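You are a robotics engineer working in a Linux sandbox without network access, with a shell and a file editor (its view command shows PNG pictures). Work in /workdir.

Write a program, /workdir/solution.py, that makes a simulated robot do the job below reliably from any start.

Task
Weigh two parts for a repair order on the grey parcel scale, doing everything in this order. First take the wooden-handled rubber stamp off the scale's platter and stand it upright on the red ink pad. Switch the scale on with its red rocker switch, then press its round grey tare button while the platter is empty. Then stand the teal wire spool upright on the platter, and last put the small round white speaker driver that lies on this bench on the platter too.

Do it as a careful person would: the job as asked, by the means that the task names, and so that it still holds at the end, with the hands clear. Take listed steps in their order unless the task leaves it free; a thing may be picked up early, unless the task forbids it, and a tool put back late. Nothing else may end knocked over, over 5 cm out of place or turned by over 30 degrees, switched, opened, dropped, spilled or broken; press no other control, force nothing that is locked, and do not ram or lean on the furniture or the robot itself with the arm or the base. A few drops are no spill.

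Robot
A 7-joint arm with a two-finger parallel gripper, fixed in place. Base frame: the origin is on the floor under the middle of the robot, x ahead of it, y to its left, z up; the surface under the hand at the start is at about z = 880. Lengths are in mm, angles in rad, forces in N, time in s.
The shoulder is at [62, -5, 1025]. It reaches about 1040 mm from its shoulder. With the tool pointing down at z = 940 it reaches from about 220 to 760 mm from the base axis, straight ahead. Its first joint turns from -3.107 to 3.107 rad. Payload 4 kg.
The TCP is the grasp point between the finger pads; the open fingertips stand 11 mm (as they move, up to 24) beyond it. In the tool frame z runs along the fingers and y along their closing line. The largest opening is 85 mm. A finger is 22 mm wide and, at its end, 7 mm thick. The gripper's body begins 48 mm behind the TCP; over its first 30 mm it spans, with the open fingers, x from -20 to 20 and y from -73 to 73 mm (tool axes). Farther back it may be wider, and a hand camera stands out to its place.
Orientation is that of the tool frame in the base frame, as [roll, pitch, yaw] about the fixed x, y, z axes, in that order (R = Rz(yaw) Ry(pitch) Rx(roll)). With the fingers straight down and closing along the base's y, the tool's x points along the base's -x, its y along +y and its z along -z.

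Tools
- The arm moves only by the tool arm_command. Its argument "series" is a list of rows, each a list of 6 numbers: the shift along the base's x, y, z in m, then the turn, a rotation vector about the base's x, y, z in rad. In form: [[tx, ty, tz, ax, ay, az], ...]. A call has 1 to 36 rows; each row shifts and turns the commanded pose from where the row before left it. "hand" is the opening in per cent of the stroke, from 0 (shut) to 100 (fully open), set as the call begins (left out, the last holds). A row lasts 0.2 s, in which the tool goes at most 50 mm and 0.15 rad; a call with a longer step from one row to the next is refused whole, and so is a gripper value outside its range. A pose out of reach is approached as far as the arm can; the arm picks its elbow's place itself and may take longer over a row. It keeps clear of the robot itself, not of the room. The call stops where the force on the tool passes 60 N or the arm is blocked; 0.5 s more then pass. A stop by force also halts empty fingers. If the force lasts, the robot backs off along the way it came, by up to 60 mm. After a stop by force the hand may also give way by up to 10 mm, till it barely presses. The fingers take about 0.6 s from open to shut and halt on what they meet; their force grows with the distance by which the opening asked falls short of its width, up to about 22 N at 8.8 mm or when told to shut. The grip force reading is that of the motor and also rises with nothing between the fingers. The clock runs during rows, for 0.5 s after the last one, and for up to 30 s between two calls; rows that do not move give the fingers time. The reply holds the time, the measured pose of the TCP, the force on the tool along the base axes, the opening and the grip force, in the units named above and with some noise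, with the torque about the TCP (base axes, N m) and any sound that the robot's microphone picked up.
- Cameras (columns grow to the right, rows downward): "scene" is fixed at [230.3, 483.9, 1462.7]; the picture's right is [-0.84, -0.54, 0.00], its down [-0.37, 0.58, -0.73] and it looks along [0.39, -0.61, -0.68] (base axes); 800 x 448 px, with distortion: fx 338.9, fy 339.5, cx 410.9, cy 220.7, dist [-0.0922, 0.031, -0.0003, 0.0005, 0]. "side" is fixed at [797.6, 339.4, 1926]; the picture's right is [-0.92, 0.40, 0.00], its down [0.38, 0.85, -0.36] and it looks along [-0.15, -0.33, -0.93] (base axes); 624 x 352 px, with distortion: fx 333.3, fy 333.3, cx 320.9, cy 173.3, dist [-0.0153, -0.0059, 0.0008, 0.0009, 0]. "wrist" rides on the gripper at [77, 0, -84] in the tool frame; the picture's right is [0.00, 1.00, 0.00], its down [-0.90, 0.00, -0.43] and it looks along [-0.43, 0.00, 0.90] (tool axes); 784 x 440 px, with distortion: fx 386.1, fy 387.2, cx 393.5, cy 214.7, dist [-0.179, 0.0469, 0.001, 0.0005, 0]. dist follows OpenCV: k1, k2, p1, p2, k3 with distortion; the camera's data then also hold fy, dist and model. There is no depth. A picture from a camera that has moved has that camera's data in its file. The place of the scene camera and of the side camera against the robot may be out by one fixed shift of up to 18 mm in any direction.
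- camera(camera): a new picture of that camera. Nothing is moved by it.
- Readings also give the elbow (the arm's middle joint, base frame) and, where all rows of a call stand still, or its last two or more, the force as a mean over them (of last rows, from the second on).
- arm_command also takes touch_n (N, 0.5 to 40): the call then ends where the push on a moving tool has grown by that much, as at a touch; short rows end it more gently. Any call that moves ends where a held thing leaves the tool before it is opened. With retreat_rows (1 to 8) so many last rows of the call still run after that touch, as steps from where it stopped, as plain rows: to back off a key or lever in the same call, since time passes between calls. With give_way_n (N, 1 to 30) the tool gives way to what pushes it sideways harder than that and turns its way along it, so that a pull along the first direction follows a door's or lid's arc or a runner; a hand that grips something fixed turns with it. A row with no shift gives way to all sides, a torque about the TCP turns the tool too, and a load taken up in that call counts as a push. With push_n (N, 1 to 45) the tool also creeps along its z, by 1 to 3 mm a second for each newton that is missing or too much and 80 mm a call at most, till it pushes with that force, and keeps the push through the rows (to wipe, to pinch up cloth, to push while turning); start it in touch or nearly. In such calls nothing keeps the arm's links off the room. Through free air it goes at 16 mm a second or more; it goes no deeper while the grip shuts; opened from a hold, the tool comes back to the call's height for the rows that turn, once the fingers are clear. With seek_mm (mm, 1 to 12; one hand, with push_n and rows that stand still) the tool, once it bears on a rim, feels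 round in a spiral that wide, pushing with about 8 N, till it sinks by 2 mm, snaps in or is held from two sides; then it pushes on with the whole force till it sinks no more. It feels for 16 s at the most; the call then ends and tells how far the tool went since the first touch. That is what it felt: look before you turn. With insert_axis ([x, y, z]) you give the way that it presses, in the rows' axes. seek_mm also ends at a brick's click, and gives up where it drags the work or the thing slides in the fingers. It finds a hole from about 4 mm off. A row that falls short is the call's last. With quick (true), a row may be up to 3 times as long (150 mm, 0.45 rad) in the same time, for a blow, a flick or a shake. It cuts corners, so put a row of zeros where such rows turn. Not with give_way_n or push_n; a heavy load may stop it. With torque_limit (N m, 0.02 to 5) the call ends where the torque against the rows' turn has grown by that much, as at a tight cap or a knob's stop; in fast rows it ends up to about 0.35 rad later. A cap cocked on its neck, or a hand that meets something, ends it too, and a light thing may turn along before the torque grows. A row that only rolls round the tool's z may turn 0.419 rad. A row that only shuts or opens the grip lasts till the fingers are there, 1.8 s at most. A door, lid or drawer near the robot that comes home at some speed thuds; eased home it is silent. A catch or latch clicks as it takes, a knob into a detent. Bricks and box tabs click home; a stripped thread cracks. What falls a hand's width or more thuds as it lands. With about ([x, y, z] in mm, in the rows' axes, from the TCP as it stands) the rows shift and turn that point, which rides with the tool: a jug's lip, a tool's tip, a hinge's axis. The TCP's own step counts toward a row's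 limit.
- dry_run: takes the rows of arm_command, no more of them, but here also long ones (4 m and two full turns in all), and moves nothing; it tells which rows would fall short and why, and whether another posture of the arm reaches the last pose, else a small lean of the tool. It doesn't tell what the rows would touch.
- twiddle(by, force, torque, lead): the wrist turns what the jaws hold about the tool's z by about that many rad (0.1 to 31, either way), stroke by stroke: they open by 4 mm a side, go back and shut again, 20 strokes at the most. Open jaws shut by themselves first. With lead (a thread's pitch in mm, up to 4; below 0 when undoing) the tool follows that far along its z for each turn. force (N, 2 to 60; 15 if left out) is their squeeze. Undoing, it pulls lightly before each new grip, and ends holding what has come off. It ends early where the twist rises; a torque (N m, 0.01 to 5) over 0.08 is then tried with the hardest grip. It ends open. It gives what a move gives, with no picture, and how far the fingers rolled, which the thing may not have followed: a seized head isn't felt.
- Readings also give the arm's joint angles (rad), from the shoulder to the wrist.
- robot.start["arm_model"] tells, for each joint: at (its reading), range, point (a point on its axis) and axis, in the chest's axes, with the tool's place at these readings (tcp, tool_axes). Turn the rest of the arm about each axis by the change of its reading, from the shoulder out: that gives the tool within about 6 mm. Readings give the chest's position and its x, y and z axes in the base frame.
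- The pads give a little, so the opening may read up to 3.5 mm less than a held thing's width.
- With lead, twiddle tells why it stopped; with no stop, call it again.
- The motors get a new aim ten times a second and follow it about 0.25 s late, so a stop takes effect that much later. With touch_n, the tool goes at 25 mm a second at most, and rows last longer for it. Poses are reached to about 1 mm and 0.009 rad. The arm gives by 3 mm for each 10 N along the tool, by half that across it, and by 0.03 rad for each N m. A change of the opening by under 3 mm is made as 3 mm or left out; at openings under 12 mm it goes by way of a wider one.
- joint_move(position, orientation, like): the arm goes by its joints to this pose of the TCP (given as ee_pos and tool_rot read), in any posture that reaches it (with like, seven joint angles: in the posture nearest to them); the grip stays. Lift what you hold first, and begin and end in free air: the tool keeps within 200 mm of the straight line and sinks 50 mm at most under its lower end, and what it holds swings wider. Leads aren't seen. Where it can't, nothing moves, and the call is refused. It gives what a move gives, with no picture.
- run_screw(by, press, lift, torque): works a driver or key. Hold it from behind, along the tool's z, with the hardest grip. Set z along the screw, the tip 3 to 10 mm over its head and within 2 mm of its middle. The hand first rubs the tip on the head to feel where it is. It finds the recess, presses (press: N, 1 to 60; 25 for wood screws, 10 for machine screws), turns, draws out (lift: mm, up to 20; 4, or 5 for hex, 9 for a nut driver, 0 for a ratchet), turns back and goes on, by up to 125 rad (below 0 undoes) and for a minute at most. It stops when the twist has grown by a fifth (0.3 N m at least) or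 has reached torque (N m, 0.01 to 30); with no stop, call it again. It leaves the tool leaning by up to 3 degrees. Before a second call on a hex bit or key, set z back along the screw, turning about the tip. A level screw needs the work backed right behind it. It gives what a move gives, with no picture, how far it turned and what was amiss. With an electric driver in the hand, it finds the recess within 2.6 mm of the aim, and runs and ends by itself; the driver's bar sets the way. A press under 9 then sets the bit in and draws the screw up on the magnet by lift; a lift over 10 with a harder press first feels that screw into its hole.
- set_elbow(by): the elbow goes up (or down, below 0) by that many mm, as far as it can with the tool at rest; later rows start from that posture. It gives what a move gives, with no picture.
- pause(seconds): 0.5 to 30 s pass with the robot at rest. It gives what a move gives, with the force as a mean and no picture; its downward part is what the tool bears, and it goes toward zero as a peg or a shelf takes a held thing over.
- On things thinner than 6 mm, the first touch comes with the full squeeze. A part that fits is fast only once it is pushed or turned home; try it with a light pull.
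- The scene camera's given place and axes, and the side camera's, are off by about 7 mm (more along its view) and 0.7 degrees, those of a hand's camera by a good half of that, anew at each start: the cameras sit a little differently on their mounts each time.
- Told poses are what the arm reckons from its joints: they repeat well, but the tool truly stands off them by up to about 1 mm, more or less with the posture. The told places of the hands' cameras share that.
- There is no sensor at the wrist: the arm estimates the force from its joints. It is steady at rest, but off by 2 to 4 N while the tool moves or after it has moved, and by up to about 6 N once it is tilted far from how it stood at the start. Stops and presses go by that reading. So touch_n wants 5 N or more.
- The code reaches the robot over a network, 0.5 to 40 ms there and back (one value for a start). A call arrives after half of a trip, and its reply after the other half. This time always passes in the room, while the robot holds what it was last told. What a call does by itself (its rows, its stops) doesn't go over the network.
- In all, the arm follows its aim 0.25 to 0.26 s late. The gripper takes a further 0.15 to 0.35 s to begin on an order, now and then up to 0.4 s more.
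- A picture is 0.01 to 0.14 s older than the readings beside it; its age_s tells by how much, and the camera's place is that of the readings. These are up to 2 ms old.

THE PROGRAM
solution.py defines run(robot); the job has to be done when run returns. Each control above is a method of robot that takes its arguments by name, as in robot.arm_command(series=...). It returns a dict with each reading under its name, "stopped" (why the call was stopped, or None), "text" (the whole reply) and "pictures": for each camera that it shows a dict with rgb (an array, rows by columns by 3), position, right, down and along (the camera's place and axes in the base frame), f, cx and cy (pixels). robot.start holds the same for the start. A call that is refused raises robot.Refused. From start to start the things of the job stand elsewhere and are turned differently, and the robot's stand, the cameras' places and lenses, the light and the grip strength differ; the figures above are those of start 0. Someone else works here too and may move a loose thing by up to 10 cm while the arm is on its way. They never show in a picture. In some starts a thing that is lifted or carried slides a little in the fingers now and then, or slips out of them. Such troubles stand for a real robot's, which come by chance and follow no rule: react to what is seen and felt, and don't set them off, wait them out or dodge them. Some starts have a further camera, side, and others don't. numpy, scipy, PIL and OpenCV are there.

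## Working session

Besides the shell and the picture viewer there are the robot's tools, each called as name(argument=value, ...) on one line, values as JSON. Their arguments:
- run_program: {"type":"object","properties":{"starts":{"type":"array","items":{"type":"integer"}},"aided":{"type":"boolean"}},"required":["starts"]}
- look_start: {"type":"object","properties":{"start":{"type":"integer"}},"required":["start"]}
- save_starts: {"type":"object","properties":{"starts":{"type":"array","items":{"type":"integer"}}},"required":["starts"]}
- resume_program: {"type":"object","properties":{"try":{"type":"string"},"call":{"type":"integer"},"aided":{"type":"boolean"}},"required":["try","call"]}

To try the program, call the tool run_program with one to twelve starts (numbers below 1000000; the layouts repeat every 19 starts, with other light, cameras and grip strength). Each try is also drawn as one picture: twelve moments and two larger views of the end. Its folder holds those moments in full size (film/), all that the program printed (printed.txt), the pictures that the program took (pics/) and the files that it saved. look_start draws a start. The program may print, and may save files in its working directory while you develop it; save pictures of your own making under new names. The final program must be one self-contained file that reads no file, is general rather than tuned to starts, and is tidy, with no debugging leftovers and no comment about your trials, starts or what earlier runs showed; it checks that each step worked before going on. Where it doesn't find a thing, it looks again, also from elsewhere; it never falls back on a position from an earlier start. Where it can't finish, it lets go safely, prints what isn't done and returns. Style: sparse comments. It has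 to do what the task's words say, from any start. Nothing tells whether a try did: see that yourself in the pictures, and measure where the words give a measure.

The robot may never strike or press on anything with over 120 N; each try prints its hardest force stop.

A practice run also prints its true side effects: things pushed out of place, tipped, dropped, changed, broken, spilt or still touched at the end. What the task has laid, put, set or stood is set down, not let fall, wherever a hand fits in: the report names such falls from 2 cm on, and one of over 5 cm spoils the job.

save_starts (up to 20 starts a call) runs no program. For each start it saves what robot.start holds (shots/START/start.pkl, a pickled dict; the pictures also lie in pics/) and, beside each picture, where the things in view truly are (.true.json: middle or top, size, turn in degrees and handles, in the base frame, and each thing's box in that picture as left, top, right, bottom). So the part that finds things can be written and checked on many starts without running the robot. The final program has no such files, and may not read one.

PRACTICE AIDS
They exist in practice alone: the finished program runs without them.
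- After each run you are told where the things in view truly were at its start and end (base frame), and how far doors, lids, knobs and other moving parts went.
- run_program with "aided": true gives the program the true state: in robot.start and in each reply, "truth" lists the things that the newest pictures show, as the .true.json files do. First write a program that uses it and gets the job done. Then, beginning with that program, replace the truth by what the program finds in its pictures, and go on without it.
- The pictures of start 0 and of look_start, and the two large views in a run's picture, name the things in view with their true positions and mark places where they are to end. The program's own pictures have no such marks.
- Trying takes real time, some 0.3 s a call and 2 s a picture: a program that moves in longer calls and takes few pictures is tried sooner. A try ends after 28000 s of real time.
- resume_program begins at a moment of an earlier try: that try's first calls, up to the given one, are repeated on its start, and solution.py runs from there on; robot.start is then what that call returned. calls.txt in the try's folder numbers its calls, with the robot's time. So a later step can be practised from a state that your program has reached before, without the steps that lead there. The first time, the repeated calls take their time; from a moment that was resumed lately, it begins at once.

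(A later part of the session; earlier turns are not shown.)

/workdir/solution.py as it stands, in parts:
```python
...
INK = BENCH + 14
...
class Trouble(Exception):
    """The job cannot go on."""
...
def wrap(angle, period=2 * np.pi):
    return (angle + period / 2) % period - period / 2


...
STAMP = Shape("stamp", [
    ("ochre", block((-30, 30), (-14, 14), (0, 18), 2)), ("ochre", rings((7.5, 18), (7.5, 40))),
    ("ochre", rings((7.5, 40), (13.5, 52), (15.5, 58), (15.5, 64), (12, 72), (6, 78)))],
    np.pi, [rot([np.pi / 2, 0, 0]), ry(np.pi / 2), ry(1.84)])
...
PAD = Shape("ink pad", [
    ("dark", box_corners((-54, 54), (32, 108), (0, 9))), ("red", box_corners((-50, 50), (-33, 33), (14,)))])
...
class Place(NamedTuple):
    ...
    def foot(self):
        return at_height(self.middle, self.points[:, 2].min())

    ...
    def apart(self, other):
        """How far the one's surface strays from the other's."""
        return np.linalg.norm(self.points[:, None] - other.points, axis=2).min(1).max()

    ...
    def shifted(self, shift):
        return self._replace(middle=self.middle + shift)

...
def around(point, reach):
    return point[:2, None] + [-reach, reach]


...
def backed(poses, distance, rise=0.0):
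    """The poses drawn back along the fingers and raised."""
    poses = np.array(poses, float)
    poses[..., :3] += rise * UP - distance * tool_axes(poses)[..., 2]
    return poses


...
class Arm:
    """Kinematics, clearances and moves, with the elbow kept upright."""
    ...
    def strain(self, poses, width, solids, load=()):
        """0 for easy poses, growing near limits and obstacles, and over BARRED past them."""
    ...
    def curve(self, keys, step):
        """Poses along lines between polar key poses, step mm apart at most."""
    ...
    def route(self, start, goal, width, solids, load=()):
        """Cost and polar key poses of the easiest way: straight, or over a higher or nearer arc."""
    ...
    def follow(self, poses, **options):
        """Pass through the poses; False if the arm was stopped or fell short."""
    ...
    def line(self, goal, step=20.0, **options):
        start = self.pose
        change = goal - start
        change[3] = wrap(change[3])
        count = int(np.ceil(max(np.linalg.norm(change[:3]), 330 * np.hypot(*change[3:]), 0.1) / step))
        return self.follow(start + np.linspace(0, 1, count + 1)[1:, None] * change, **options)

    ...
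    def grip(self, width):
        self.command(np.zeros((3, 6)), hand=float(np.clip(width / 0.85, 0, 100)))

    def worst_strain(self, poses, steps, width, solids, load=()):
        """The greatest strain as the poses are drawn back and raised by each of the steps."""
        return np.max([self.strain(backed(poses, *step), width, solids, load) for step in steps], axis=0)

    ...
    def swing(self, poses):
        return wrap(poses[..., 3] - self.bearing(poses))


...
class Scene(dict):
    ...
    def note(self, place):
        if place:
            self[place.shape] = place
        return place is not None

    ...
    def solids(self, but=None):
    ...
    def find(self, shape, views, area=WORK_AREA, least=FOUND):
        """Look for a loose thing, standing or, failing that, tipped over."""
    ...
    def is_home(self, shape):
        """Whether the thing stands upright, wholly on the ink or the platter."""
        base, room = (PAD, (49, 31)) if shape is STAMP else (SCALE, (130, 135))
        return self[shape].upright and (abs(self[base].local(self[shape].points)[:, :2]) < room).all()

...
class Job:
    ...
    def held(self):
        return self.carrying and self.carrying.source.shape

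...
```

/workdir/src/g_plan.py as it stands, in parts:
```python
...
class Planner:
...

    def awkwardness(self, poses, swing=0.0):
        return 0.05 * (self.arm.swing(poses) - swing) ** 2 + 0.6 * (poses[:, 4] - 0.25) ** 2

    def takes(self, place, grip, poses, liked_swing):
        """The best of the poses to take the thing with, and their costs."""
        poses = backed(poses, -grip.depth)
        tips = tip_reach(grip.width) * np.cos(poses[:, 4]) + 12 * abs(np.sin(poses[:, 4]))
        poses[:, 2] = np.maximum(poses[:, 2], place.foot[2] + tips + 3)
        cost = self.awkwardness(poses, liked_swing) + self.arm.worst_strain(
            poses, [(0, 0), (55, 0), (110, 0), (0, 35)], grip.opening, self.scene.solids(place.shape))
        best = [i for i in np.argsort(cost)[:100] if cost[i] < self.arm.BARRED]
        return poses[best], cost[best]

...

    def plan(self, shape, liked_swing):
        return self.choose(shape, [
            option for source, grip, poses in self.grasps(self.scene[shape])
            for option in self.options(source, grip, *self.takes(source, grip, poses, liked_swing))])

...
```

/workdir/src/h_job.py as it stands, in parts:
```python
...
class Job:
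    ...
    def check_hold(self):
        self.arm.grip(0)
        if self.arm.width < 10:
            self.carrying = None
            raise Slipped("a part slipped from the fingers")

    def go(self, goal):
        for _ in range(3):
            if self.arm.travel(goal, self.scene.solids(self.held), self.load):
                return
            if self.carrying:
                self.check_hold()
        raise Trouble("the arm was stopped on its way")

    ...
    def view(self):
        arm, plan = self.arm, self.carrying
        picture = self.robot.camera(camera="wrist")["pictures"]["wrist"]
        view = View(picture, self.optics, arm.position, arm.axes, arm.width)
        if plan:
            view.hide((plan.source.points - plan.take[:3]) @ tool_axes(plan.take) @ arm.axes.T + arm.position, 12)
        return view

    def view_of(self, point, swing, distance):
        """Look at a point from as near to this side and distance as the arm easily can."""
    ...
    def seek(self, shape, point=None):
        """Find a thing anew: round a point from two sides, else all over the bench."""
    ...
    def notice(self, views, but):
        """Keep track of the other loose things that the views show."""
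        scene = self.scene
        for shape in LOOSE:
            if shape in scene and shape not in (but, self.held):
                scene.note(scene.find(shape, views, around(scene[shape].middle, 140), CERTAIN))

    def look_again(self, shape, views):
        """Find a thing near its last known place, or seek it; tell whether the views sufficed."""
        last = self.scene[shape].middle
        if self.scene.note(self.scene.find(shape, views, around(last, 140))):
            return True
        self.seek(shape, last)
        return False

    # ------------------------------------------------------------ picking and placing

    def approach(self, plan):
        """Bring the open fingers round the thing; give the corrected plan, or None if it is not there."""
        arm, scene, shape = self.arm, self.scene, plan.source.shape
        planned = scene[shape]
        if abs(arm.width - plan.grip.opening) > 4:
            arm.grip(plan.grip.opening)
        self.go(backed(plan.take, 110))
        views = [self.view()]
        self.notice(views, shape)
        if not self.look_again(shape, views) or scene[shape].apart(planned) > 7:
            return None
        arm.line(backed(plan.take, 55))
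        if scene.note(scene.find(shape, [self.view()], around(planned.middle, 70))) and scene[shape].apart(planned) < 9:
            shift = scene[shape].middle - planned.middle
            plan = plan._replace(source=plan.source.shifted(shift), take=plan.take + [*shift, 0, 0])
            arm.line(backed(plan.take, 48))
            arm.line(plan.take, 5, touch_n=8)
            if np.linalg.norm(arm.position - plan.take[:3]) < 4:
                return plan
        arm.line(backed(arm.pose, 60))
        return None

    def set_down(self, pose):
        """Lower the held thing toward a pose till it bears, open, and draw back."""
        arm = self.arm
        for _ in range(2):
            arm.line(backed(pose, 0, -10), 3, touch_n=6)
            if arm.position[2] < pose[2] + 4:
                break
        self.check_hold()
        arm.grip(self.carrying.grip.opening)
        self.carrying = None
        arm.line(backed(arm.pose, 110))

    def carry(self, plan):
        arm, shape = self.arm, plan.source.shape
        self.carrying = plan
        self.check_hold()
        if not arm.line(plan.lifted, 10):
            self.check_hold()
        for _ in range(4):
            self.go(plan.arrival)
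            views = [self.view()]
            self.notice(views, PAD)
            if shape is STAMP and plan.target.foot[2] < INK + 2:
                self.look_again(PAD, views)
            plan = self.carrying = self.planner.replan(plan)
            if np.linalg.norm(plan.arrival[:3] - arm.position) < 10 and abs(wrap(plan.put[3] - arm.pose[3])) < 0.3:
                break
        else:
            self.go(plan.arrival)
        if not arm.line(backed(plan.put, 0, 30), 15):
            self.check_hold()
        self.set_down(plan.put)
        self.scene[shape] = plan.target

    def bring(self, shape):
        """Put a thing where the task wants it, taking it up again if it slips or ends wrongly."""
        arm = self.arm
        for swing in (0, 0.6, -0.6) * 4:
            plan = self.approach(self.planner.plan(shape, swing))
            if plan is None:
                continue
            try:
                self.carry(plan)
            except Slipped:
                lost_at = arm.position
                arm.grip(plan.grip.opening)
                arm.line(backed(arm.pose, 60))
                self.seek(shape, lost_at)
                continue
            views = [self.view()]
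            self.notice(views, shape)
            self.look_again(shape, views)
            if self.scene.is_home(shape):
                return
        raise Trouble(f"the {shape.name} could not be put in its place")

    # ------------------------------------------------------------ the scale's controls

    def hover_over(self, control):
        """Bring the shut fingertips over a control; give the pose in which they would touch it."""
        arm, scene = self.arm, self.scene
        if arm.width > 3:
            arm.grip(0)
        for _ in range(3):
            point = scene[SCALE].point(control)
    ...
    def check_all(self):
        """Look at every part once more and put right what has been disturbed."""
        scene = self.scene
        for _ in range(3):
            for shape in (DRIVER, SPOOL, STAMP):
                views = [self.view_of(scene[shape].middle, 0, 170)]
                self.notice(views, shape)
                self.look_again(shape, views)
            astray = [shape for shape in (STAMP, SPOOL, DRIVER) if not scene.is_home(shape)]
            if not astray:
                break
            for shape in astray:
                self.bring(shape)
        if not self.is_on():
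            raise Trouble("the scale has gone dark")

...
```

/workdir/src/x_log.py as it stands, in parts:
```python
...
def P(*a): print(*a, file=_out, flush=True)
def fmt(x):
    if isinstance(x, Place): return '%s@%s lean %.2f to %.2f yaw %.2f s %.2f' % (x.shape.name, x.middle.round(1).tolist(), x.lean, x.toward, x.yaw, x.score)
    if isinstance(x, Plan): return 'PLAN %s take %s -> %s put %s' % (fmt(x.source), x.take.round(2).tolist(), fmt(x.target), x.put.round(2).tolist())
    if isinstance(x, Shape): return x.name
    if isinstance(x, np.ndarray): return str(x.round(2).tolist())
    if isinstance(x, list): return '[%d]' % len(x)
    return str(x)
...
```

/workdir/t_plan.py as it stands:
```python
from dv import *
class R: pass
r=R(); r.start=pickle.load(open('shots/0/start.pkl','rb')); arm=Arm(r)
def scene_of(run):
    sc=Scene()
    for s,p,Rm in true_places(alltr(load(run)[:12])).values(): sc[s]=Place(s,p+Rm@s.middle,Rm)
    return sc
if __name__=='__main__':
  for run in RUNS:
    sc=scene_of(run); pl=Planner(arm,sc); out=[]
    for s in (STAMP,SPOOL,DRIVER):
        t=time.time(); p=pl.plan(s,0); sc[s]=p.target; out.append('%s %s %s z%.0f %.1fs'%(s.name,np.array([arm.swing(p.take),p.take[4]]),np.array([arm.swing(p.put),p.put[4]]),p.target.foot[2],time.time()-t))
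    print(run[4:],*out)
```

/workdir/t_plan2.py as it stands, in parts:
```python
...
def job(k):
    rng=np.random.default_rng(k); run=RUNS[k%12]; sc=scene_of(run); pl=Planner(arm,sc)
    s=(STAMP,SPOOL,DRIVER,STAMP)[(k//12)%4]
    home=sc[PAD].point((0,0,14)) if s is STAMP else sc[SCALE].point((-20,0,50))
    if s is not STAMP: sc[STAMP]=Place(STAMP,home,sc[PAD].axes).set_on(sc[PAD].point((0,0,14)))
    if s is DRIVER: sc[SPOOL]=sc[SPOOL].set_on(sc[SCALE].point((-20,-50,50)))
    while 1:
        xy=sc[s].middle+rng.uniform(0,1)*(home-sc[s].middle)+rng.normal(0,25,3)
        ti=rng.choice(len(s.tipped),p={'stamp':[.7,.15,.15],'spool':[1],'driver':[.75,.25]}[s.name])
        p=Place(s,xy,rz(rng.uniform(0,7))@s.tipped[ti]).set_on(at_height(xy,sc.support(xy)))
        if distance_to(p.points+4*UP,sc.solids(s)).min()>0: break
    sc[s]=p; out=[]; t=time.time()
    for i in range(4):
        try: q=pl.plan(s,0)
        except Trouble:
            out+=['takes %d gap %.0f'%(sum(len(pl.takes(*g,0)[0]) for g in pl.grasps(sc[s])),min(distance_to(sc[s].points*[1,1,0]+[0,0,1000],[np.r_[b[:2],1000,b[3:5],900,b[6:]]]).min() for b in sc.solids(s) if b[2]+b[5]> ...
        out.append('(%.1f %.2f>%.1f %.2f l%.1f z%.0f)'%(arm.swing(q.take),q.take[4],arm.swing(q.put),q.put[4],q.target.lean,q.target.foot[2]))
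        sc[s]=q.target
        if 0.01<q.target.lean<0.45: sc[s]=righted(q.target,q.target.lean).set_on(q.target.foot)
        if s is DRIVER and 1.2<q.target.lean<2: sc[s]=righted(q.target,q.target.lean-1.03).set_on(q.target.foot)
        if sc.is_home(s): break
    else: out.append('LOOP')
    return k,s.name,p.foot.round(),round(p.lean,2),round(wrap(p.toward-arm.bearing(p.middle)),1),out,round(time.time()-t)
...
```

```bash
cd /workdir && awk '/bring spool/{f=1} f' runs/008_start31/out.txt | cut -c1-260 | head -120
```

```text
> bring spool
< plan spool 0 = PLAN spool@[428.6, 283.8, 907.5] lean 0.00 to 0.00 yaw 0.00 s 0.66 take [430.05, 286.96, 925.8, 1.16, 0.45] -> spool@[664.6, -310.6, 957.5] lean 0.00 to 0.00 yaw -1.96 s 0.66 put [666.96, -313.12, 975.8, 5.48, 0.45] (0.8s)
   102.5 arm 3 {'hand': 100.0} [519.7, -290.0, 1043.8] q [-0.4, 0.6, 0.2, 1.1, -0.1, 1.5, 0.6] w 85.2  
   106.8 arm 18 {} [410.9, 243.0, 1025.2] q [0.1, 0.1, -0.3, 1.9, -0.4, 0.8, 1.0] w 85.2  
  PIC 19
< find ink pad [1] 0.5 = None (0.0s)
< find stamp [1] 0.5 = None (0.0s)
< find driver [1] 0.5 = driver@[428.9, 381.8, 897.2] lean 0.00 to 0.00 yaw 0.00 s 0.64 (0.0s)
< find spool [1] = spool@[428.8, 282.6, 907.5] lean 0.00 to 0.00 yaw 0.00 s 0.78 (0.0s)
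   108.1 arm 3 {} [419.9, 265.3, 974.9] q [0.2, 0.2, -0.3, 2.0, -0.4, 0.6, 1.0] w 85.2  
  PIC 20
< find spool [1] = spool@[428.9, 282.6, 907.5] lean 0.00 to 0.00 yaw 0.00 s 0.77 (0.0s)
   108.8 arm 1 {} [422.5, 266.6, 968.6] q [0.2, 0.2, -0.3, 2.0, -0.4, 0.6, 1.0] w 85.2  
   111.3 arm 10 {'touch_n': 8} [429.7, 285.8, 925.6] q [0.2, 0.3, -0.3, 2.0, -0.4, 0.5, 0.9] w 85.2  
   113.0 arm 3 {'hand': 0.0} [430.4, 286.0, 926.4] q [0.2, 0.3, -0.3, 2.0, -0.4, 0.5, 1.0] w 58.4  
   114.3 arm 4 {} [429.9, 284.6, 960.4] q [0.2, 0.3, -0.3, 2.0, -0.3, 0.6, 0.9] w 58.4  
   121.4 arm 36 {} [583.2, -154.9, 1045.1] q [0.1, 0.3, 0.4, 1.6, -0.0, 0.8, -0.2] w 32.8 stopped in row 33: the held thing left the tool; the command 
   122.5 arm 3 {'hand': 0.0} [583.1, -154.7, 1045.0] q [0.1, 0.3, 0.4, 1.6, -0.0, 0.8, -0.2] w 0.0  
   124.4 arm 3 {'hand': 100.0} [583.0, -154.8, 1045.1] q [0.1, 0.3, 0.4, 1.6, -0.0, 0.8, -0.2] w 85.2  
   125.5 arm 3 {} [560.4, -142.4, 1098.9] q [0.1, 0.2, 0.4, 1.6, 0.0, 0.9, -0.2] w 85.2  
> seek spool [583.1, -154.7, 1045.0]
   127.2 arm 4 {} [543.8, -102.4, 1170.0] q [0.3, 0.3, 0.5, 1.2, 0.1, 1.5, -0.7] w 85.2  
  PIC 21
   130.0 arm 11 {} [521.3, -177.0, 1170.1] q [-0.3, 0.3, 0.3, 1.2, -0.3, 1.5, 0.9] w 85.2  
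  PIC 22
< find ink pad [2] 0.5 = ink pad@[675.7, 20.6, 887.0] lean 0.00 to 0.00 yaw 0.50 s 0.61 (0.4s)
< find stamp [2] 0.5 = None (1.1s)
< find driver [2] 0.5 = None (0.1s)
< find spool [2] = spool@[583.7, -86.4, 909.5] lean 1.57 to 1.57 yaw 1.57 s 0.53 (1.0s)
< plan spool 0.6 = PLAN spool@[583.7, -86.4, 909.5] lean 1.57 to 1.57 yaw 1.57 s 0.53 take [583.67, -63.12, 905.63, 1.57, -0.45] -> spool@[664.6, -310.6, 957.5] lean 0.00 to -0.00 yaw -1.57 s 0.53 put [664.55, -314.47, 980.83, 4.71, 1.12] (5.0s)
   139.0 arm 3 {'hand': 94.11764705882354} [521.3, -177.1, 1170.1] q [-0.3, 0.3, 0.3, 1.2, -0.3, 1.5, 0.9] w 80.4  
   142.4 arm 13 {} [583.3, -14.6, 1005.8] q [0.3, 0.6, 0.2, 1.3, 0.3, 1.4, 1.3] w 80.4  
  PIC 23
< find ink pad [1] 0.5 = None (0.1s)
< find stamp [1] 0.5 = None (0.5s)
< find driver [1] 0.5 = None (0.0s)
< find spool [1] = spool@[584.0, -86.8, 909.5] lean 1.57 to 1.62 yaw 1.62 s 0.41 (0.2s)
   144.2 arm 3 {} [584.5, -39.9, 954.1] q [0.3, 0.6, 0.2, 1.4, 0.4, 1.2, 1.3] w 80.4  
  PIC 24
< find spool [1] = None (0.0s)
   145.5 arm 3 {} [583.9, -12.8, 1008.7] q [0.3, 0.6, 0.2, 1.3, 0.4, 1.4, 1.3] w 80.4  
< plan spool -0.6 = PLAN spool@[584.0, -86.8, 909.5] lean 1.57 to 1.62 yaw 1.62 s 0.41 take [582.89, -63.76, 905.72, 1.62, -0.5] -> spool@[664.6, -310.6, 957.5] lean 0.00 to 0.05 yaw -1.52 s 0.41 put [664.74, -314.38, 980.6, 4.76, 1.07] (4.7s)
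   151.0 arm 1 {} [580.1, -12.5, 1002.5] q [0.4, 0.6, 0.2, 1.3, 0.4, 1.4, 1.3] w 80.4  
  PIC 25
< find ink pad [1] 0.5 = None (0.1s)
< find stamp [1] 0.5 = None (0.5s)
< find driver [1] 0.5 = None (0.0s)
< find spool [1] = spool@[584.3, -86.4, 909.5] lean 1.57 to 1.62 yaw 1.62 s 0.39 (0.2s)
   153.0 arm 3 {} [581.8, -37.2, 953.6] q [0.3, 0.6, 0.2, 1.4, 0.4, 1.2, 1.3] w 80.4  
  PIC 26
< find spool [1] = None (0.0s)
   154.3 arm 4 {} [580.3, -7.7, 1006.8] q [0.4, 0.6, 0.2, 1.3, 0.4, 1.4, 1.3] w 80.4  
< plan spool 0 = PLAN spool@[584.3, -86.4, 909.5] lean 1.57 to 1.62 yaw 1.62 s 0.39 take [583.13, -63.36, 905.72, 1.62, -0.5] -> spool@[664.6, -310.6, 957.5] lean 0.00 to -3.09 yaw -1.52 s 0.39 put [664.74, -314.38, 980.6, 4.76, 1.07] (5.0s)
   160.1 arm 1 {} [580.9, -10.8, 1002.1] q [0.4, 0.6, 0.2, 1.3, 0.4, 1.3, 1.3] w 80.4  
  PIC 27
< find ink pad [1] 0.5 = None (0.1s)
< find stamp [1] 0.5 = None (0.5s)
< find driver [1] 0.5 = None (0.0s)
< find spool [1] = spool@[584.2, -87.2, 909.5] lean 1.57 to 1.62 yaw 1.62 s 0.39 (0.2s)
   162.1 arm 3 {} [582.1, -36.9, 953.4] q [0.3, 0.6, 0.2, 1.4, 0.4, 1.2, 1.3] w 80.4  
  PIC 28
< find spool [1] = None (0.0s)
   163.4 arm 4 {} [580.2, -7.5, 1007.3] q [0.4, 0.6, 0.2, 1.3, 0.4, 1.4, 1.3] w 80.4  
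< plan spool 0.6 = PLAN spool@[584.2, -87.2, 909.5] lean 1.57 to 1.62 yaw 1.62 s 0.39 take [583.08, -64.12, 905.72, 1.62, -0.5] -> spool@[664.6, -310.6, 957.5] lean 0.00 to -3.09 yaw -1.52 s 0.39 put [664.74, -314.38, 980.6, 4.76, 1.07] (5.0s)
   169.2 arm 1 {} [580.9, -12.8, 1001.4] q [0.4, 0.6, 0.2, 1.3, 0.4, 1.3, 1.3] w 80.4  
  PIC 29
< find ink pad [1] 0.5 = None (0.1s)
< find stamp [1] 0.5 = None (0.4s)
< find driver [1] 0.5 = None (0.0s)
< find spool [1] = spool@[584.2, -86.9, 909.5] lean 1.57 to 1.62 yaw 1.62 s 0.39 (0.2s)
   171.1 arm 3 {} [580.8, -37.7, 954.5] q [0.3, 0.6, 0.2, 1.4, 0.4, 1.2, 1.3] w 80.4  
  PIC 30
< find spool [1] = None (0.0s)
   172.4 arm 3 {} [579.4, -8.3, 1007.0] q [0.4, 0.6, 0.2, 1.3, 0.4, 1.4, 1.3] w 80.4  
< plan spool -0.6 = PLAN spool@[584.2, -86.9, 909.5] lean 1.57 to 1.62 yaw 1.62 s 0.39 take [583.08, -63.81, 905.72, 1.62, -0.5] -> spool@[664.6, -310.6, 957.5] lean 0.00 to -3.09 yaw -1.52 s 0.39 put [664.74, -314.38, 980.6, 4.76, 1.07] (5.0s)
   178.1 arm 1 {} [581.1, -11.4, 1002.1] q [0.4, 0.6, 0.2, 1.3, 0.4, 1.4, 1.3] w 80.4  
  PIC 31
< find ink pad [1] 0.5 = None (0.2s)
< find stamp [1] 0.5 = None (0.5s)
< find driver [1] 0.5 = None (0.0s)
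< find spool [1] = spool@[584.3, -86.8, 909.5] lean 1.57 to 1.62 yaw 1.62 s 0.39 (0.2s)
   180.1 arm 3 {} [581.8, -37.5, 953.6] q [0.3, 0.6, 0.2, 1.4, 0.4, 1.2, 1.3] w 80.4  
  PIC 32
< find spool [1] = None (0.0s)
   181.3 arm 3 {} [579.8, -7.2, 1006.8] q [0.4, 0.6, 0.2, 1.3, 0.4, 1.4, 1.3] w 80.4  
< plan spool 0 = PLAN spool@[584.3, -86.8, 909.5] lean 1.57 to 1.62 yaw 1.62 s 0.39 take [583.13, -63.74, 905.72, 1.62, -0.5] -> spool@[664.6, -310.6, 957.5] lean 0.00 to -3.09 yaw -1.52 s 0.39 put [664.74, -314.38, 980.6, 4.76, 1.07] (5.2s)
   187.2 arm 1 {} [580.6, -12.2, 1002.4] q [0.4, 0.6, 0.2, 1.3, 0.4, 1.3, 1.3] w 80.4  
  PIC 33
< find ink pad [1] 0.5 = None (0.2s)
< find stamp [1] 0.5 = None (0.5s)
< find driver [1] 0.5 = None (0.0s)
< find spool [1] = spool@[584.6, -87.4, 909.5] lean 1.57 to 1.62 yaw 1.62 s 0.39 (0.2s)
   189.3 arm 3 {} [582.2, -37.2, 954.4] q [0.3, 0.6, 0.2, 1.4, 0.4, 1.2, 1.3] w 80.4  
  PIC 34
< find spool [1] = None (0.0s)
   190.4 arm 3 {} [580.5, -7.9, 1006.2] q [0.4, 0.6, 0.2, 1.3, 0.4, 1.4, 1.3] w 80.4  
< plan spool 0.6 = PLAN spool@[584.6, -87.4, 909.5] lean 1.57 to 1.62 yaw 1.62 s 0.39 take [583.43, -64.36, 905.72, 1.62, -0.5] -> spool@[664.6, -310.6, 957.5] lean 0.00 to -3.09 yaw -1.52 s 0.39 put [664.74, -314.38, 980.6, 4.76, 1.07] (5.3s)
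   196.5 arm 1 {} [580.7, -12.7, 1002.7] q [0.4, 0.6, 0.2, 1.3, 0.4, 1.4, 1.3] w 80.4  
  PIC 35
< find ink pad [1] 0.5 = None (0.2s)
< find stamp [1] 0.5 = None (0.5s)
< find driver [1] 0.5 = None (0.0s)
< find spool [1] = spool@[583.8, -86.8, 909.5] lean 1.57 to 1.61 yaw 1.61 s 0.40 (0.2s)
   198.5 arm 3 {} [582.3, -37.9, 953.5] q [0.3, 0.6, 0.2, 1.4, 0.4, 1.2, 1.3] w 80.4  
  PIC 36
< find spool [1] = None (0.0s)
   199.8 arm 3 {} [580.7, -8.0, 1007.0] q [0.4, 0.6, 0.2, 1.3, 0.4, 1.4, 1.3] w 80.4  
< plan spool -0.6 = PLAN spool@[583.8, -86.8, 909.5] lean 1.57 to 1.61 yaw 1.61 s 0.40 take [582.96, -63.46, 905.63, 1.61, -0.45] -> spool@[664.6, -310.6, 957.5] lean 0.00 to 0.01 yaw -1.54 s 0.40 put [664.69, -314.47, 980.83, 4.75, 1.12] (5.3s)
   205.9 arm 1 {} [582.3, -16.2, 1005.1] q [0.3, 0.6, 0.2, 1.3, 0.4, 1.4, 1.3] w 80.4  
  PIC 37
< find ink pad [1] 0.5 = None (0.2s)
< find stamp [1] 0.5 = None (0.6s)
< find driver [1] 0.5 = None (0.0s)
< find spool [1] = spool@[583.8, -86.9, 909.5] lean 1.57 to 1.61 yaw 1.61 s 0.42 (0.2s)
   208.0 arm 3 {} [581.6, -39.3, 954.4] q [0.3, 0.6, 0.2, 1.4, 0.4, 1.2, 1.3] w 80.4  
  PIC 38
< find spool [1] = None (0.0s)
   209.1 arm 3 {} [580.6, -12.9, 1009.0] q [0.3, 0.6, 0.2, 1.3, 0.4, 1.4, 1.3] w 80.4  
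< plan spool 0 = PLAN spool@[583.8, -86.9, 909.5] lean 1.57 to 1.61 yaw 1.61 s 0.42 take [582.97, -63.63, 905.63, 1.61, -0.45] -> spool@[664.6, -310.6, 957.5] lean 0.00 to -3.11 yaw -1.54 s 0.42 put [664.69, -314.47, 980.83, 4.75, 1.12] (5.3s)
   215.2 arm 1 {} [581.0, -16.2, 1004.4] q [0.3, 0.6, 0.2, 1.3, 0.4, 1.3, 1.3] w 80.4  
```

View /workdir/runs/008_start31/film.png

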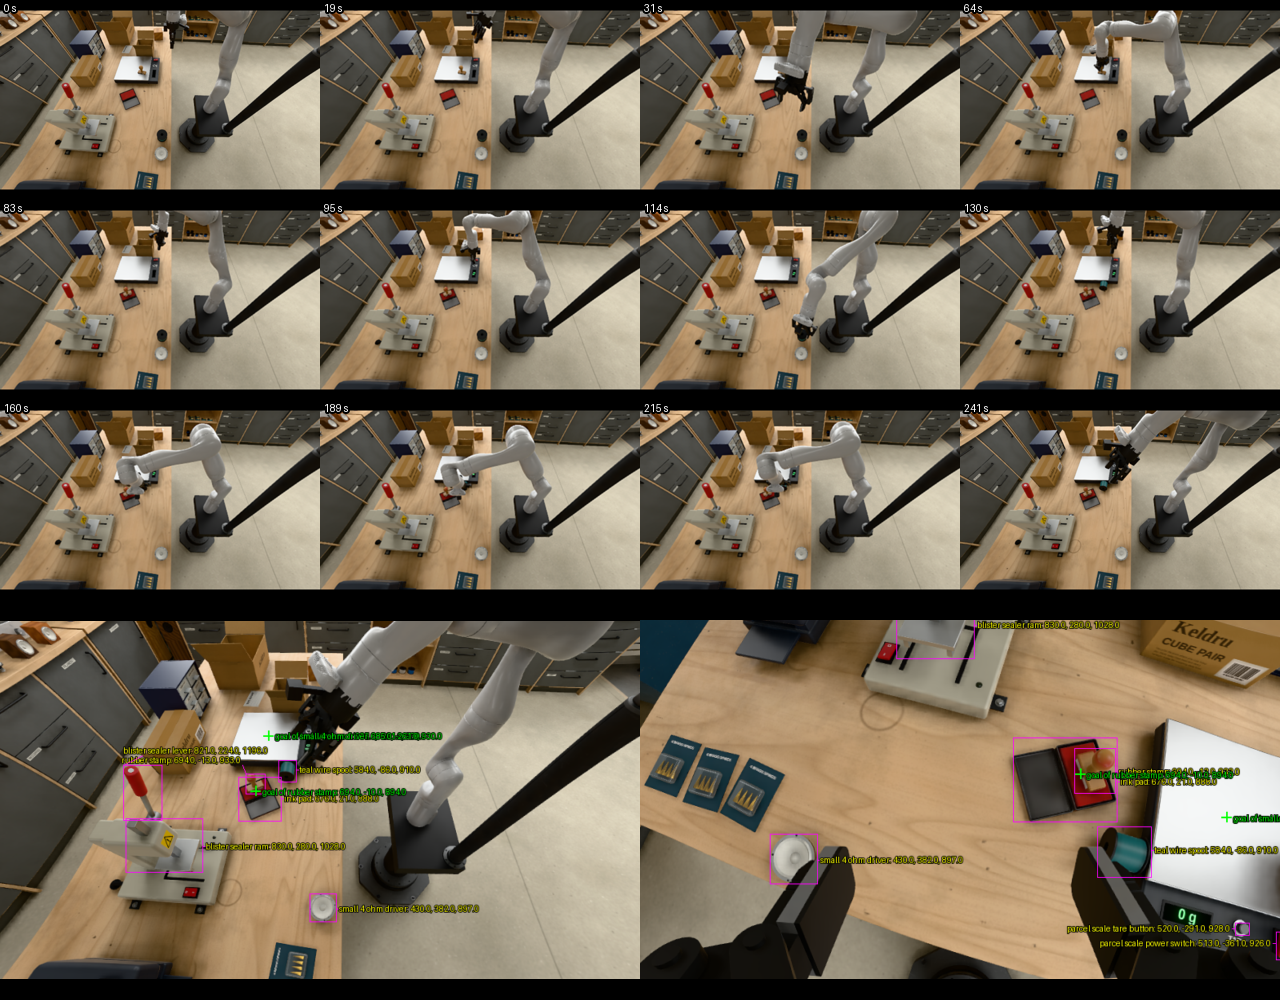

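```bash
cd /workdir && cat lg.py && python lg.py 008_start31 330 21 22 23 24
```

```text
import sys,pickle,cv2,numpy as np
# usage: lg.py run H idx...
L=pickle.load(open(f'runs/{sys.argv[1]}/log.pkl','rb')); H=int(sys.argv[2]); ims=[]
for a in sys.argv[3:]:
    i,_,b=a.partition(':'); im=list(L[int(i)]['pictures'].values())[0]['rgb'][...,::-1]
    if b:
        x0,y0,x1,y1=map(int,b.split(',')); im=im[y0:y1,x0:x1]
    s=H/im.shape[0]; im=cv2.resize(im,None,fx=s,fy=s,interpolation=cv2.INTER_CUBIC if s>1 else cv2.INTER_AREA)[:H].copy()
    cv2.putText(im,i,(5,20),0,0.7,(0,255,255),2); ims.append(im)
rows=[];cur=[];w=0
for im in ims:
    if w+im.shape[1]>1700 and cur: rows.append(np.hstack(cur));cur=[];w=0
    cur.append(im);w+=im.shape[1]
rows.append(np.hstack(cur)); W=max(r.shape[1] for r in rows)
cv2.imwrite('v/a.png',np.vstack([np.pad(r,((0,0),(0,W-r.shape[1]),(0,0))) for r in rows]))
```

View /workdir/v/a.png

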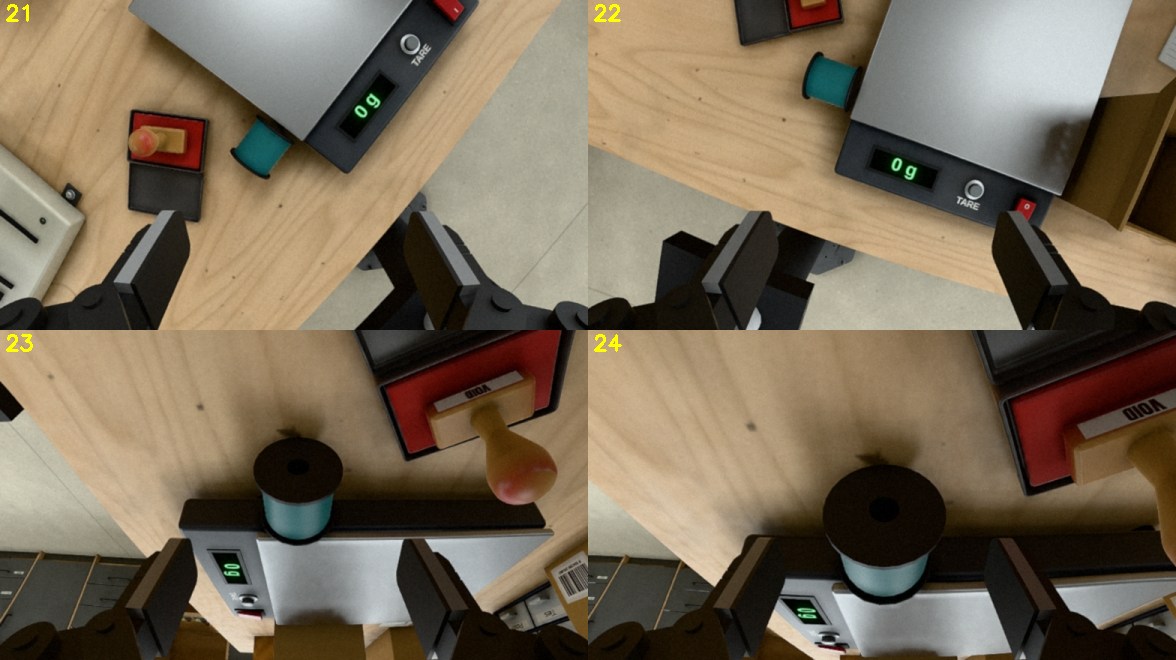

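```bash
cd /workdir && python - <<'E'
p='src/g_plan.py'; s=open(p).read()
s=s.replace('''    def awkwardness(self, poses, swing=0.0):
        return 0.05 * (self.arm.swing(poses) - swing) ** 2 + 0.6 * (poses[:, 4] - 0.25) ** 2

    def takes(self, place, grip, poses, liked_swing):
        """The best of the poses to take the thing with, and their costs."""''','''    def awkwardness(self, poses):
        return 0.05 * self.arm.swing(poses) ** 2 + 0.6 * (poses[:, 4] - 0.25) ** 2

    def takes(self, place, grip, poses, failed):
        """The best of the poses to take the thing with, and their costs; those like failed ones cost more."""''')
s=s.replace('''        cost = self.awkwardness(poses, liked_swing) + self.arm.worst_strain(
            poses, [(0, 0), (55, 0), (110, 0), (0, 35)], grip.opening, self.scene.solids(place.shape))
''','''        cost = self.awkwardness(poses) + self.arm.worst_strain(
            poses, [(0, 0), (55, 0), (110, 0), (0, 35)], grip.opening, self.scene.solids(place.shape))
        for pose in failed:
            cost += 5 * np.exp(-12 * (wrap(poses[:, 3:] - pose[3:]) ** 2).sum(1))
''')
s=s.replace('def plan(self, shape, liked_swing):','def plan(self, shape, failed):').replace('poses, liked_swing))])','poses, failed))])')
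open(p,'w').write(s)
p='src/h_job.py'; s=open(p).read()
a=s.index('    def approach(self, plan):'); b=s.index('    def set_down(self, pose):')
s=s[:a]+'''    def aim(self, plan):
        """Look at the thing on the way in; give the corrected plan, or None if it lies elsewhere."""
        scene, shape = self.scene, plan.source.shape
        planned = scene[shape]
        if abs(self.arm.width - plan.grip.opening) > 4:
            self.arm.grip(plan.grip.opening)
        self.go(backed(plan.take, 110))
        in_sight = self.look_again(shape)
        if in_sight and scene[shape].apart(planned) < 7:
            self.arm.line(backed(plan.take, 55))
            in_sight = self.look_again(shape)
        if scene[shape].apart(planned) >= 7:
            return None
        if not in_sight:
            self.go(backed(plan.take, 110))
        shift = scene[shape].middle - planned.middle
        return plan._replace(source=plan.source.shifted(shift), take=plan.take + [*shift, 0, 0])

    def pick(self, plan):
        """Close the fingers round the thing; False if something is in their way."""
        arm = self.arm
        arm.line(backed(plan.take, 48))
        arm.line(plan.take, 5, touch_n=8)
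        if np.linalg.norm(arm.position - plan.take[:3]) > 4:
            arm.line(backed(arm.pose, 70))
            return False
        self.carrying = plan
        self.check_hold()
        return True

'''+s[b:]
s=s.replace('''        self.carrying = plan
        self.check_hold()
        if not arm.line(plan.lifted, 10):''','''        if not arm.line(plan.lifted, 10):''')
a=s.index('    def bring(self, shape):'); b=s.index("    # ------------------------------------------------------------ the scale's")
s=s[:a]+'''    def bring(self, shape):
        """Put a thing where the task wants it, taking it up again if it slips or ends wrongly."""
        arm, failed = self.arm, []
        for _ in range(14):
            plan = self.aim(self.planner.plan(shape, failed))
            if plan is None:
                continue
            try:
                if not self.pick(plan):
                    failed.append(plan.take)
                    continue
                self.carry(plan)
            except Slipped:
                lost_at = arm.position
                if np.linalg.norm(lost_at - plan.take[:3]) < 30:
                    failed.append(plan.take)
                arm.grip(plan.grip.opening)
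                arm.line(backed(arm.pose, 60))
                self.seek(shape, lost_at)
                continue
            self.look_again(shape)
            if self.scene.is_home(shape):
                return
        raise Trouble(f"the {shape.name} could not be put in its place")

'''+s[b:]
a=s.index('    def look_again(self'); b=s.index("    # ------------------------------------------------------------ picking")
s=s[:a]+'''    def look_again(self, shape, view=None):
        """Find a thing near its last known place, or seek it; tell whether one view sufficed."""
        views, last = [view or self.view()], self.scene[shape].middle
        self.notice(views, shape)
        if self.scene.note(self.scene.find(shape, views, around(last, 140))):
            return True
        self.seek(shape, last)
        return False

'''+s[b:]
s=s.replace('''            views = [self.view()]
            self.notice(views, PAD)
            if shape is STAMP and plan.target.foot[2] < INK + 2:
                self.look_again(PAD, views)
''','''            if shape is STAMP and plan.target.foot[2] < INK + 2:
                self.look_again(PAD)
            else:
                self.notice([self.view()], shape)
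''')
s=s.replace('''                views = [self.view_of(scene[shape].middle, 0, 170)]
                self.notice(views, shape)
                self.look_again(shape, views)
''','''                self.look_again(shape, self.view_of(scene[shape].middle, 0, 170))
''')
open(p,'w').write(s)
for f in ('t_plan.py','t_plan2.py'):
    t=open(f).read().replace('plan(s,0)','plan(s,[])').replace('pl.takes(*g,0)','pl.takes(*g,[])'); open(f,'w').write(t)
E
cat src/[a-w]_*.py src/x_log.py > solution.py; python -c "import ast;ast.parse(open('solution.py').read())"
```

```text
(no output)
```

run_program(starts=[31])

```text
start 31: the program ran to its end; ended at 188 s after 106 calls; force stops 0; side effects: none; picture: runs/009_start31/film.png
truly, at the start (base frame, mm): rubber stamp middle [607.0, -192.0, 969.0], turned 168.0 degrees; ink pad top [694.0, -10.0, 894.0], turned 29.0 degrees; parcel scale power switch middle [513.0, -361.0, 926.0], turned to -7.0 degrees (shut -7.0, open 7.0); parcel scale tare button middle [520.0, -291.0, 928.0], slid to -0.0 (shut 0.0, open 4.0); teal wire spool middle [430.0, 283.0, 907.0], turned 90.0 degrees; parcel scale platter top [685.0, -261.0, 930.0], turned -90.0 degrees; small 4 ohm driver middle [430.0, 382.0, 897.0], turned 56.0 degrees; open gift carton left flap middle [620.0, -404.0, 1022.0], turned to 125.0 degrees (shut 0.0, open 150.0); parcel scale middle [650.0, -261.0, 905.0], turned -90.0 degrees; open gift carton middle [620.0, -500.0, 935.0], turned -90.0 degrees; open gift carton right flap middle [620.0, -596.0, 1022.0], turned to 125.0 degrees (shut 0.0, open 150.0)
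truly, at the end (base frame, mm): rubber stamp middle [693.0, -12.0, 933.0], turned -151.0 degrees; ink pad top [694.0, -10.0, 894.0], turned 29.0 degrees; parcel scale power switch middle [513.0, -361.0, 926.0], turned to 7.0 degrees (shut -7.0, open 7.0); parcel scale tare button middle [520.0, -291.0, 928.0], slid to -0.0 (shut 0.0, open 4.0); teal wire spool middle [666.0, -312.0, 957.0], turned -21.0 degrees; parcel scale platter top [685.0, -261.0, 930.0], turned -90.0 degrees; small 4 ohm driver middle [666.0, -206.0, 947.0], turned -15.0 degrees; blister sealer lever middle [821.0, 224.0, 1196.0], turned to -0.0 degrees (shut 0.0, open 75.0); ink pad middle [676.0, 21.0, 888.0], turned 29.0 degrees; blister sealer ram middle [830.0, 280.0, 1028.0], slid to -0.0 (shut 0.0, open 52.0)
truly, parts that move: parcel scale power switch turns from -7 (shut) to 7 (open) degrees: -7 at the start, -7 to 7 on the way, 7 at the end; parcel scale tare button slides from 0 (shut) to 4 (open) mm: -0 at the start, -0 to 3.1 on the way, -0 at the end; open gift carton left flap turns from 0 (shut) to 150 (open) degrees: 125 at the start, 125 to 125 on the way, 125 at the end; open gift carton right flap turns from 0 (shut) to 150 (open) degrees: 125 at the start, 125 to 125 on the way, 125 at the end; blister sealer lever turns from 0 (shut) to 75 (open) degrees: -0 at the start, -0 to -0 on the way, -0 at the end; blister sealer ram slides from 0 (shut) to 52 (open) mm: -0 at the start, -0 to -0 on the way, -0 at the end; blister sealer power switch turns from -7 (shut) to 7 (open) degrees: -7 at the start, -7 to -7 on the way, -7 at the end; open shipping carton left flap turns from 0 (shut) to 150 (open) degrees: 125.1 at the start, 125.1 to 125.1 on the way, 125.1 at the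 end
```

```bash
cd /workdir && awk '/bring spool/{f=1} /bring driver/{f=0} f' runs/009_start31/out.txt | grep -v "0.5 = " | cut -c1-250 | head -120
```

```text
> bring spool
< plan spool [0] = PLAN spool@[428.6, 283.5, 907.5] lean 0.00 to 0.00 yaw 0.00 s 0.68 take [430.05, 286.73, 925.8, 1.16, 0.45] -> spool@[665.2, -310.6, 957.5] lean 0.00 to 0.00 yaw -1.96 s 0.68 put [667.64, -313.1, 975.8, 5.48, 0.45] (0.9s)
   103.5 arm 3 {'hand': 100.0} [520.3, -290.6, 1043.7] q [-0.4, 0.6, 0.3, 1.1, -0.2, 1.5, 0.6] w 85.2  
   107.7 arm 18 {} [409.8, 243.3, 1024.5] q [0.2, 0.1, -0.2, 1.9, -0.4, 0.8, 1.0] w 85.2  
  PIC 19
< find spool [1] = spool@[429.0, 282.5, 907.5] lean 0.00 to 0.00 yaw 0.00 s 0.77 (0.0s)
   109.2 arm 3 {} [421.0, 264.9, 975.7] q [0.2, 0.2, -0.3, 2.0, -0.4, 0.6, 1.0] w 85.2  
  PIC 20
< find spool [1] = spool@[429.5, 282.6, 907.5] lean 0.00 to 0.00 yaw 0.00 s 0.76 (0.0s)
   110.0 arm 1 {} [422.8, 266.7, 968.8] q [0.2, 0.2, -0.2, 2.0, -0.4, 0.6, 1.0] w 85.2  
   112.5 arm 10 {'touch_n': 8} [430.3, 284.9, 925.8] q [0.2, 0.3, -0.3, 2.0, -0.4, 0.5, 1.0] w 85.2  
   114.2 arm 3 {'hand': 0.0} [430.6, 284.7, 926.2] q [0.2, 0.3, -0.3, 2.0, -0.4, 0.5, 1.0] w 58.8  
   115.5 arm 4 {} [430.9, 286.5, 960.3] q [0.3, 0.3, -0.3, 2.0, -0.4, 0.6, 0.9] w 58.8  
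   123.3 arm 36 {} [565.7, -233.9, 1058.4] q [0.1, 0.3, 0.6, 1.6, -0.1, 0.9, -0.3] w 58.4  
   125.4 arm 7 {} [650.3, -293.6, 1059.0] q [-0.1, 0.6, 0.5, 1.2, -0.2, 1.0, -0.3] w 58.4  
  PIC 21
< replan = PLAN spool@[429.5, 282.6, 907.5] lean 0.00 to 0.00 yaw 0.00 s 0.68 take [430.87, 285.74, 925.8, 1.16, 0.45] -> spool@[665.2, -310.6, 957.5] lean 0.00 to 0.00 yaw -1.96 s 0.68 put [667.64, -313.1, 975.8, 5.48, 0.45] (0.3s)
   127.3 arm 4 {} [667.4, -313.1, 1006.7] q [-0.1, 0.7, 0.6, 1.2, -0.2, 0.9, -0.2] w 58.4  
> set_down [667.64, -313.1, 975.8, 5.48, 0.45]
   130.1 arm 14 {'touch_n': 6} [667.8, -314.0, 983.1] q [-0.1, 0.7, 0.5, 1.2, -0.3, 0.9, -0.2] w 58.4 stopped in row 11: the force on the tool changed by as much  
   131.4 arm 6 {'touch_n': 6} [667.7, -313.7, 982.9] q [-0.1, 0.7, 0.5, 1.2, -0.3, 0.9, -0.2] w 58.4 stopped in row 4: the force on the tool changed by as much a 
   132.5 arm 3 {'hand': 0.0} [667.8, -313.8, 983.2] q [-0.1, 0.7, 0.5, 1.2, -0.3, 0.9, -0.2] w 58.4  
   134.2 arm 3 {'hand': 100.0} [667.7, -313.8, 983.2] q [-0.1, 0.7, 0.5, 1.2, -0.3, 0.9, -0.2] w 84.8  
   135.9 arm 6 {} [634.9, -279.0, 1081.7] q [-0.0, 0.5, 0.6, 1.2, -0.2, 1.1, -0.3] w 84.8  
  PIC 22
< find spool [1] = spool@[666.2, -311.7, 957.5] lean 0.00 to 0.00 yaw 0.00 s 0.67 (0.0s)
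< is_home spool = True (0.0s)
```

```bash
cd /workdir && cat > src/x_drop.py <<'E'


_rng = np.random.default_rng()
_dropped = set()
_travel = Arm.travel
def travel(self, goal, solids, load=()):
    job = _job[0]
    if not job.carrying or job.held in _dropped or job.held.name not in DROP:
        return _travel(self, goal, solids, load)
    _dropped.add(job.held)
    cost, keys = self.route(self.pose, goal, self.width, solids, load)
    poses = self.curve(keys, 18.0)
    k = _rng.integers(max(1, len(poses) // 8), len(poses))
    if not self.follow(poses[:k]): return False
    here = self.pose
    for _ in range(200):
        p = here + [0, 0, 25, _rng.uniform(-0.8, 0.8), _rng.choice([-1, 1]) * _rng.uniform(0.5, 0.9)]
        if all(self.strain(here + f * (p - here), self.width, solids, load) < 20 for f in (0.3, 0.6, 1)): break
    else: p = here
    self.line(p); self.grip(85); self.line(p + [0, 0, 30, 0, 0]); self.line(here + [0, 0, 55, 0, 0])
    P('DROPPED', job.held.name, fmt(p))
    return False
Arm.travel = travel
_view = Job.view
def view(self):
    v = _view(self)
    for t in _log[-1].get('truth') or []:
        if t['name'] in ('rubber stamp', 'teal wire spool', 'small 4 ohm driver') and t['tilt'] > 4:
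            P('  TRUE', t['name'], t['centre'], 'tilt', t['tilt'], t.get('foot_top_z'))
    return v
Job.view = view
DROP = ('stamp', 'spool', 'driver')
E
cat src/[a-w]_*.py src/x_log.py src/x_drop.py > solution.py; cat > show.sh <<'E'
#!/bin/bash
grep -v "^   " runs/$1/out.txt | grep -v "0.5 = \|PIC\|replan\|set_down" | awk '/> bring/{f=1} f' | sed 's/lean 0.00 to [-0-9.]* //g; s/ s [0-9.]* take/ take/; s/ s [0-9.]* put/ put/; s/PLAN [a-z]*@/@/' | uniq | cut -c1-${2:-230}
E
chmod +x show.sh
```

```text
(no output)
```

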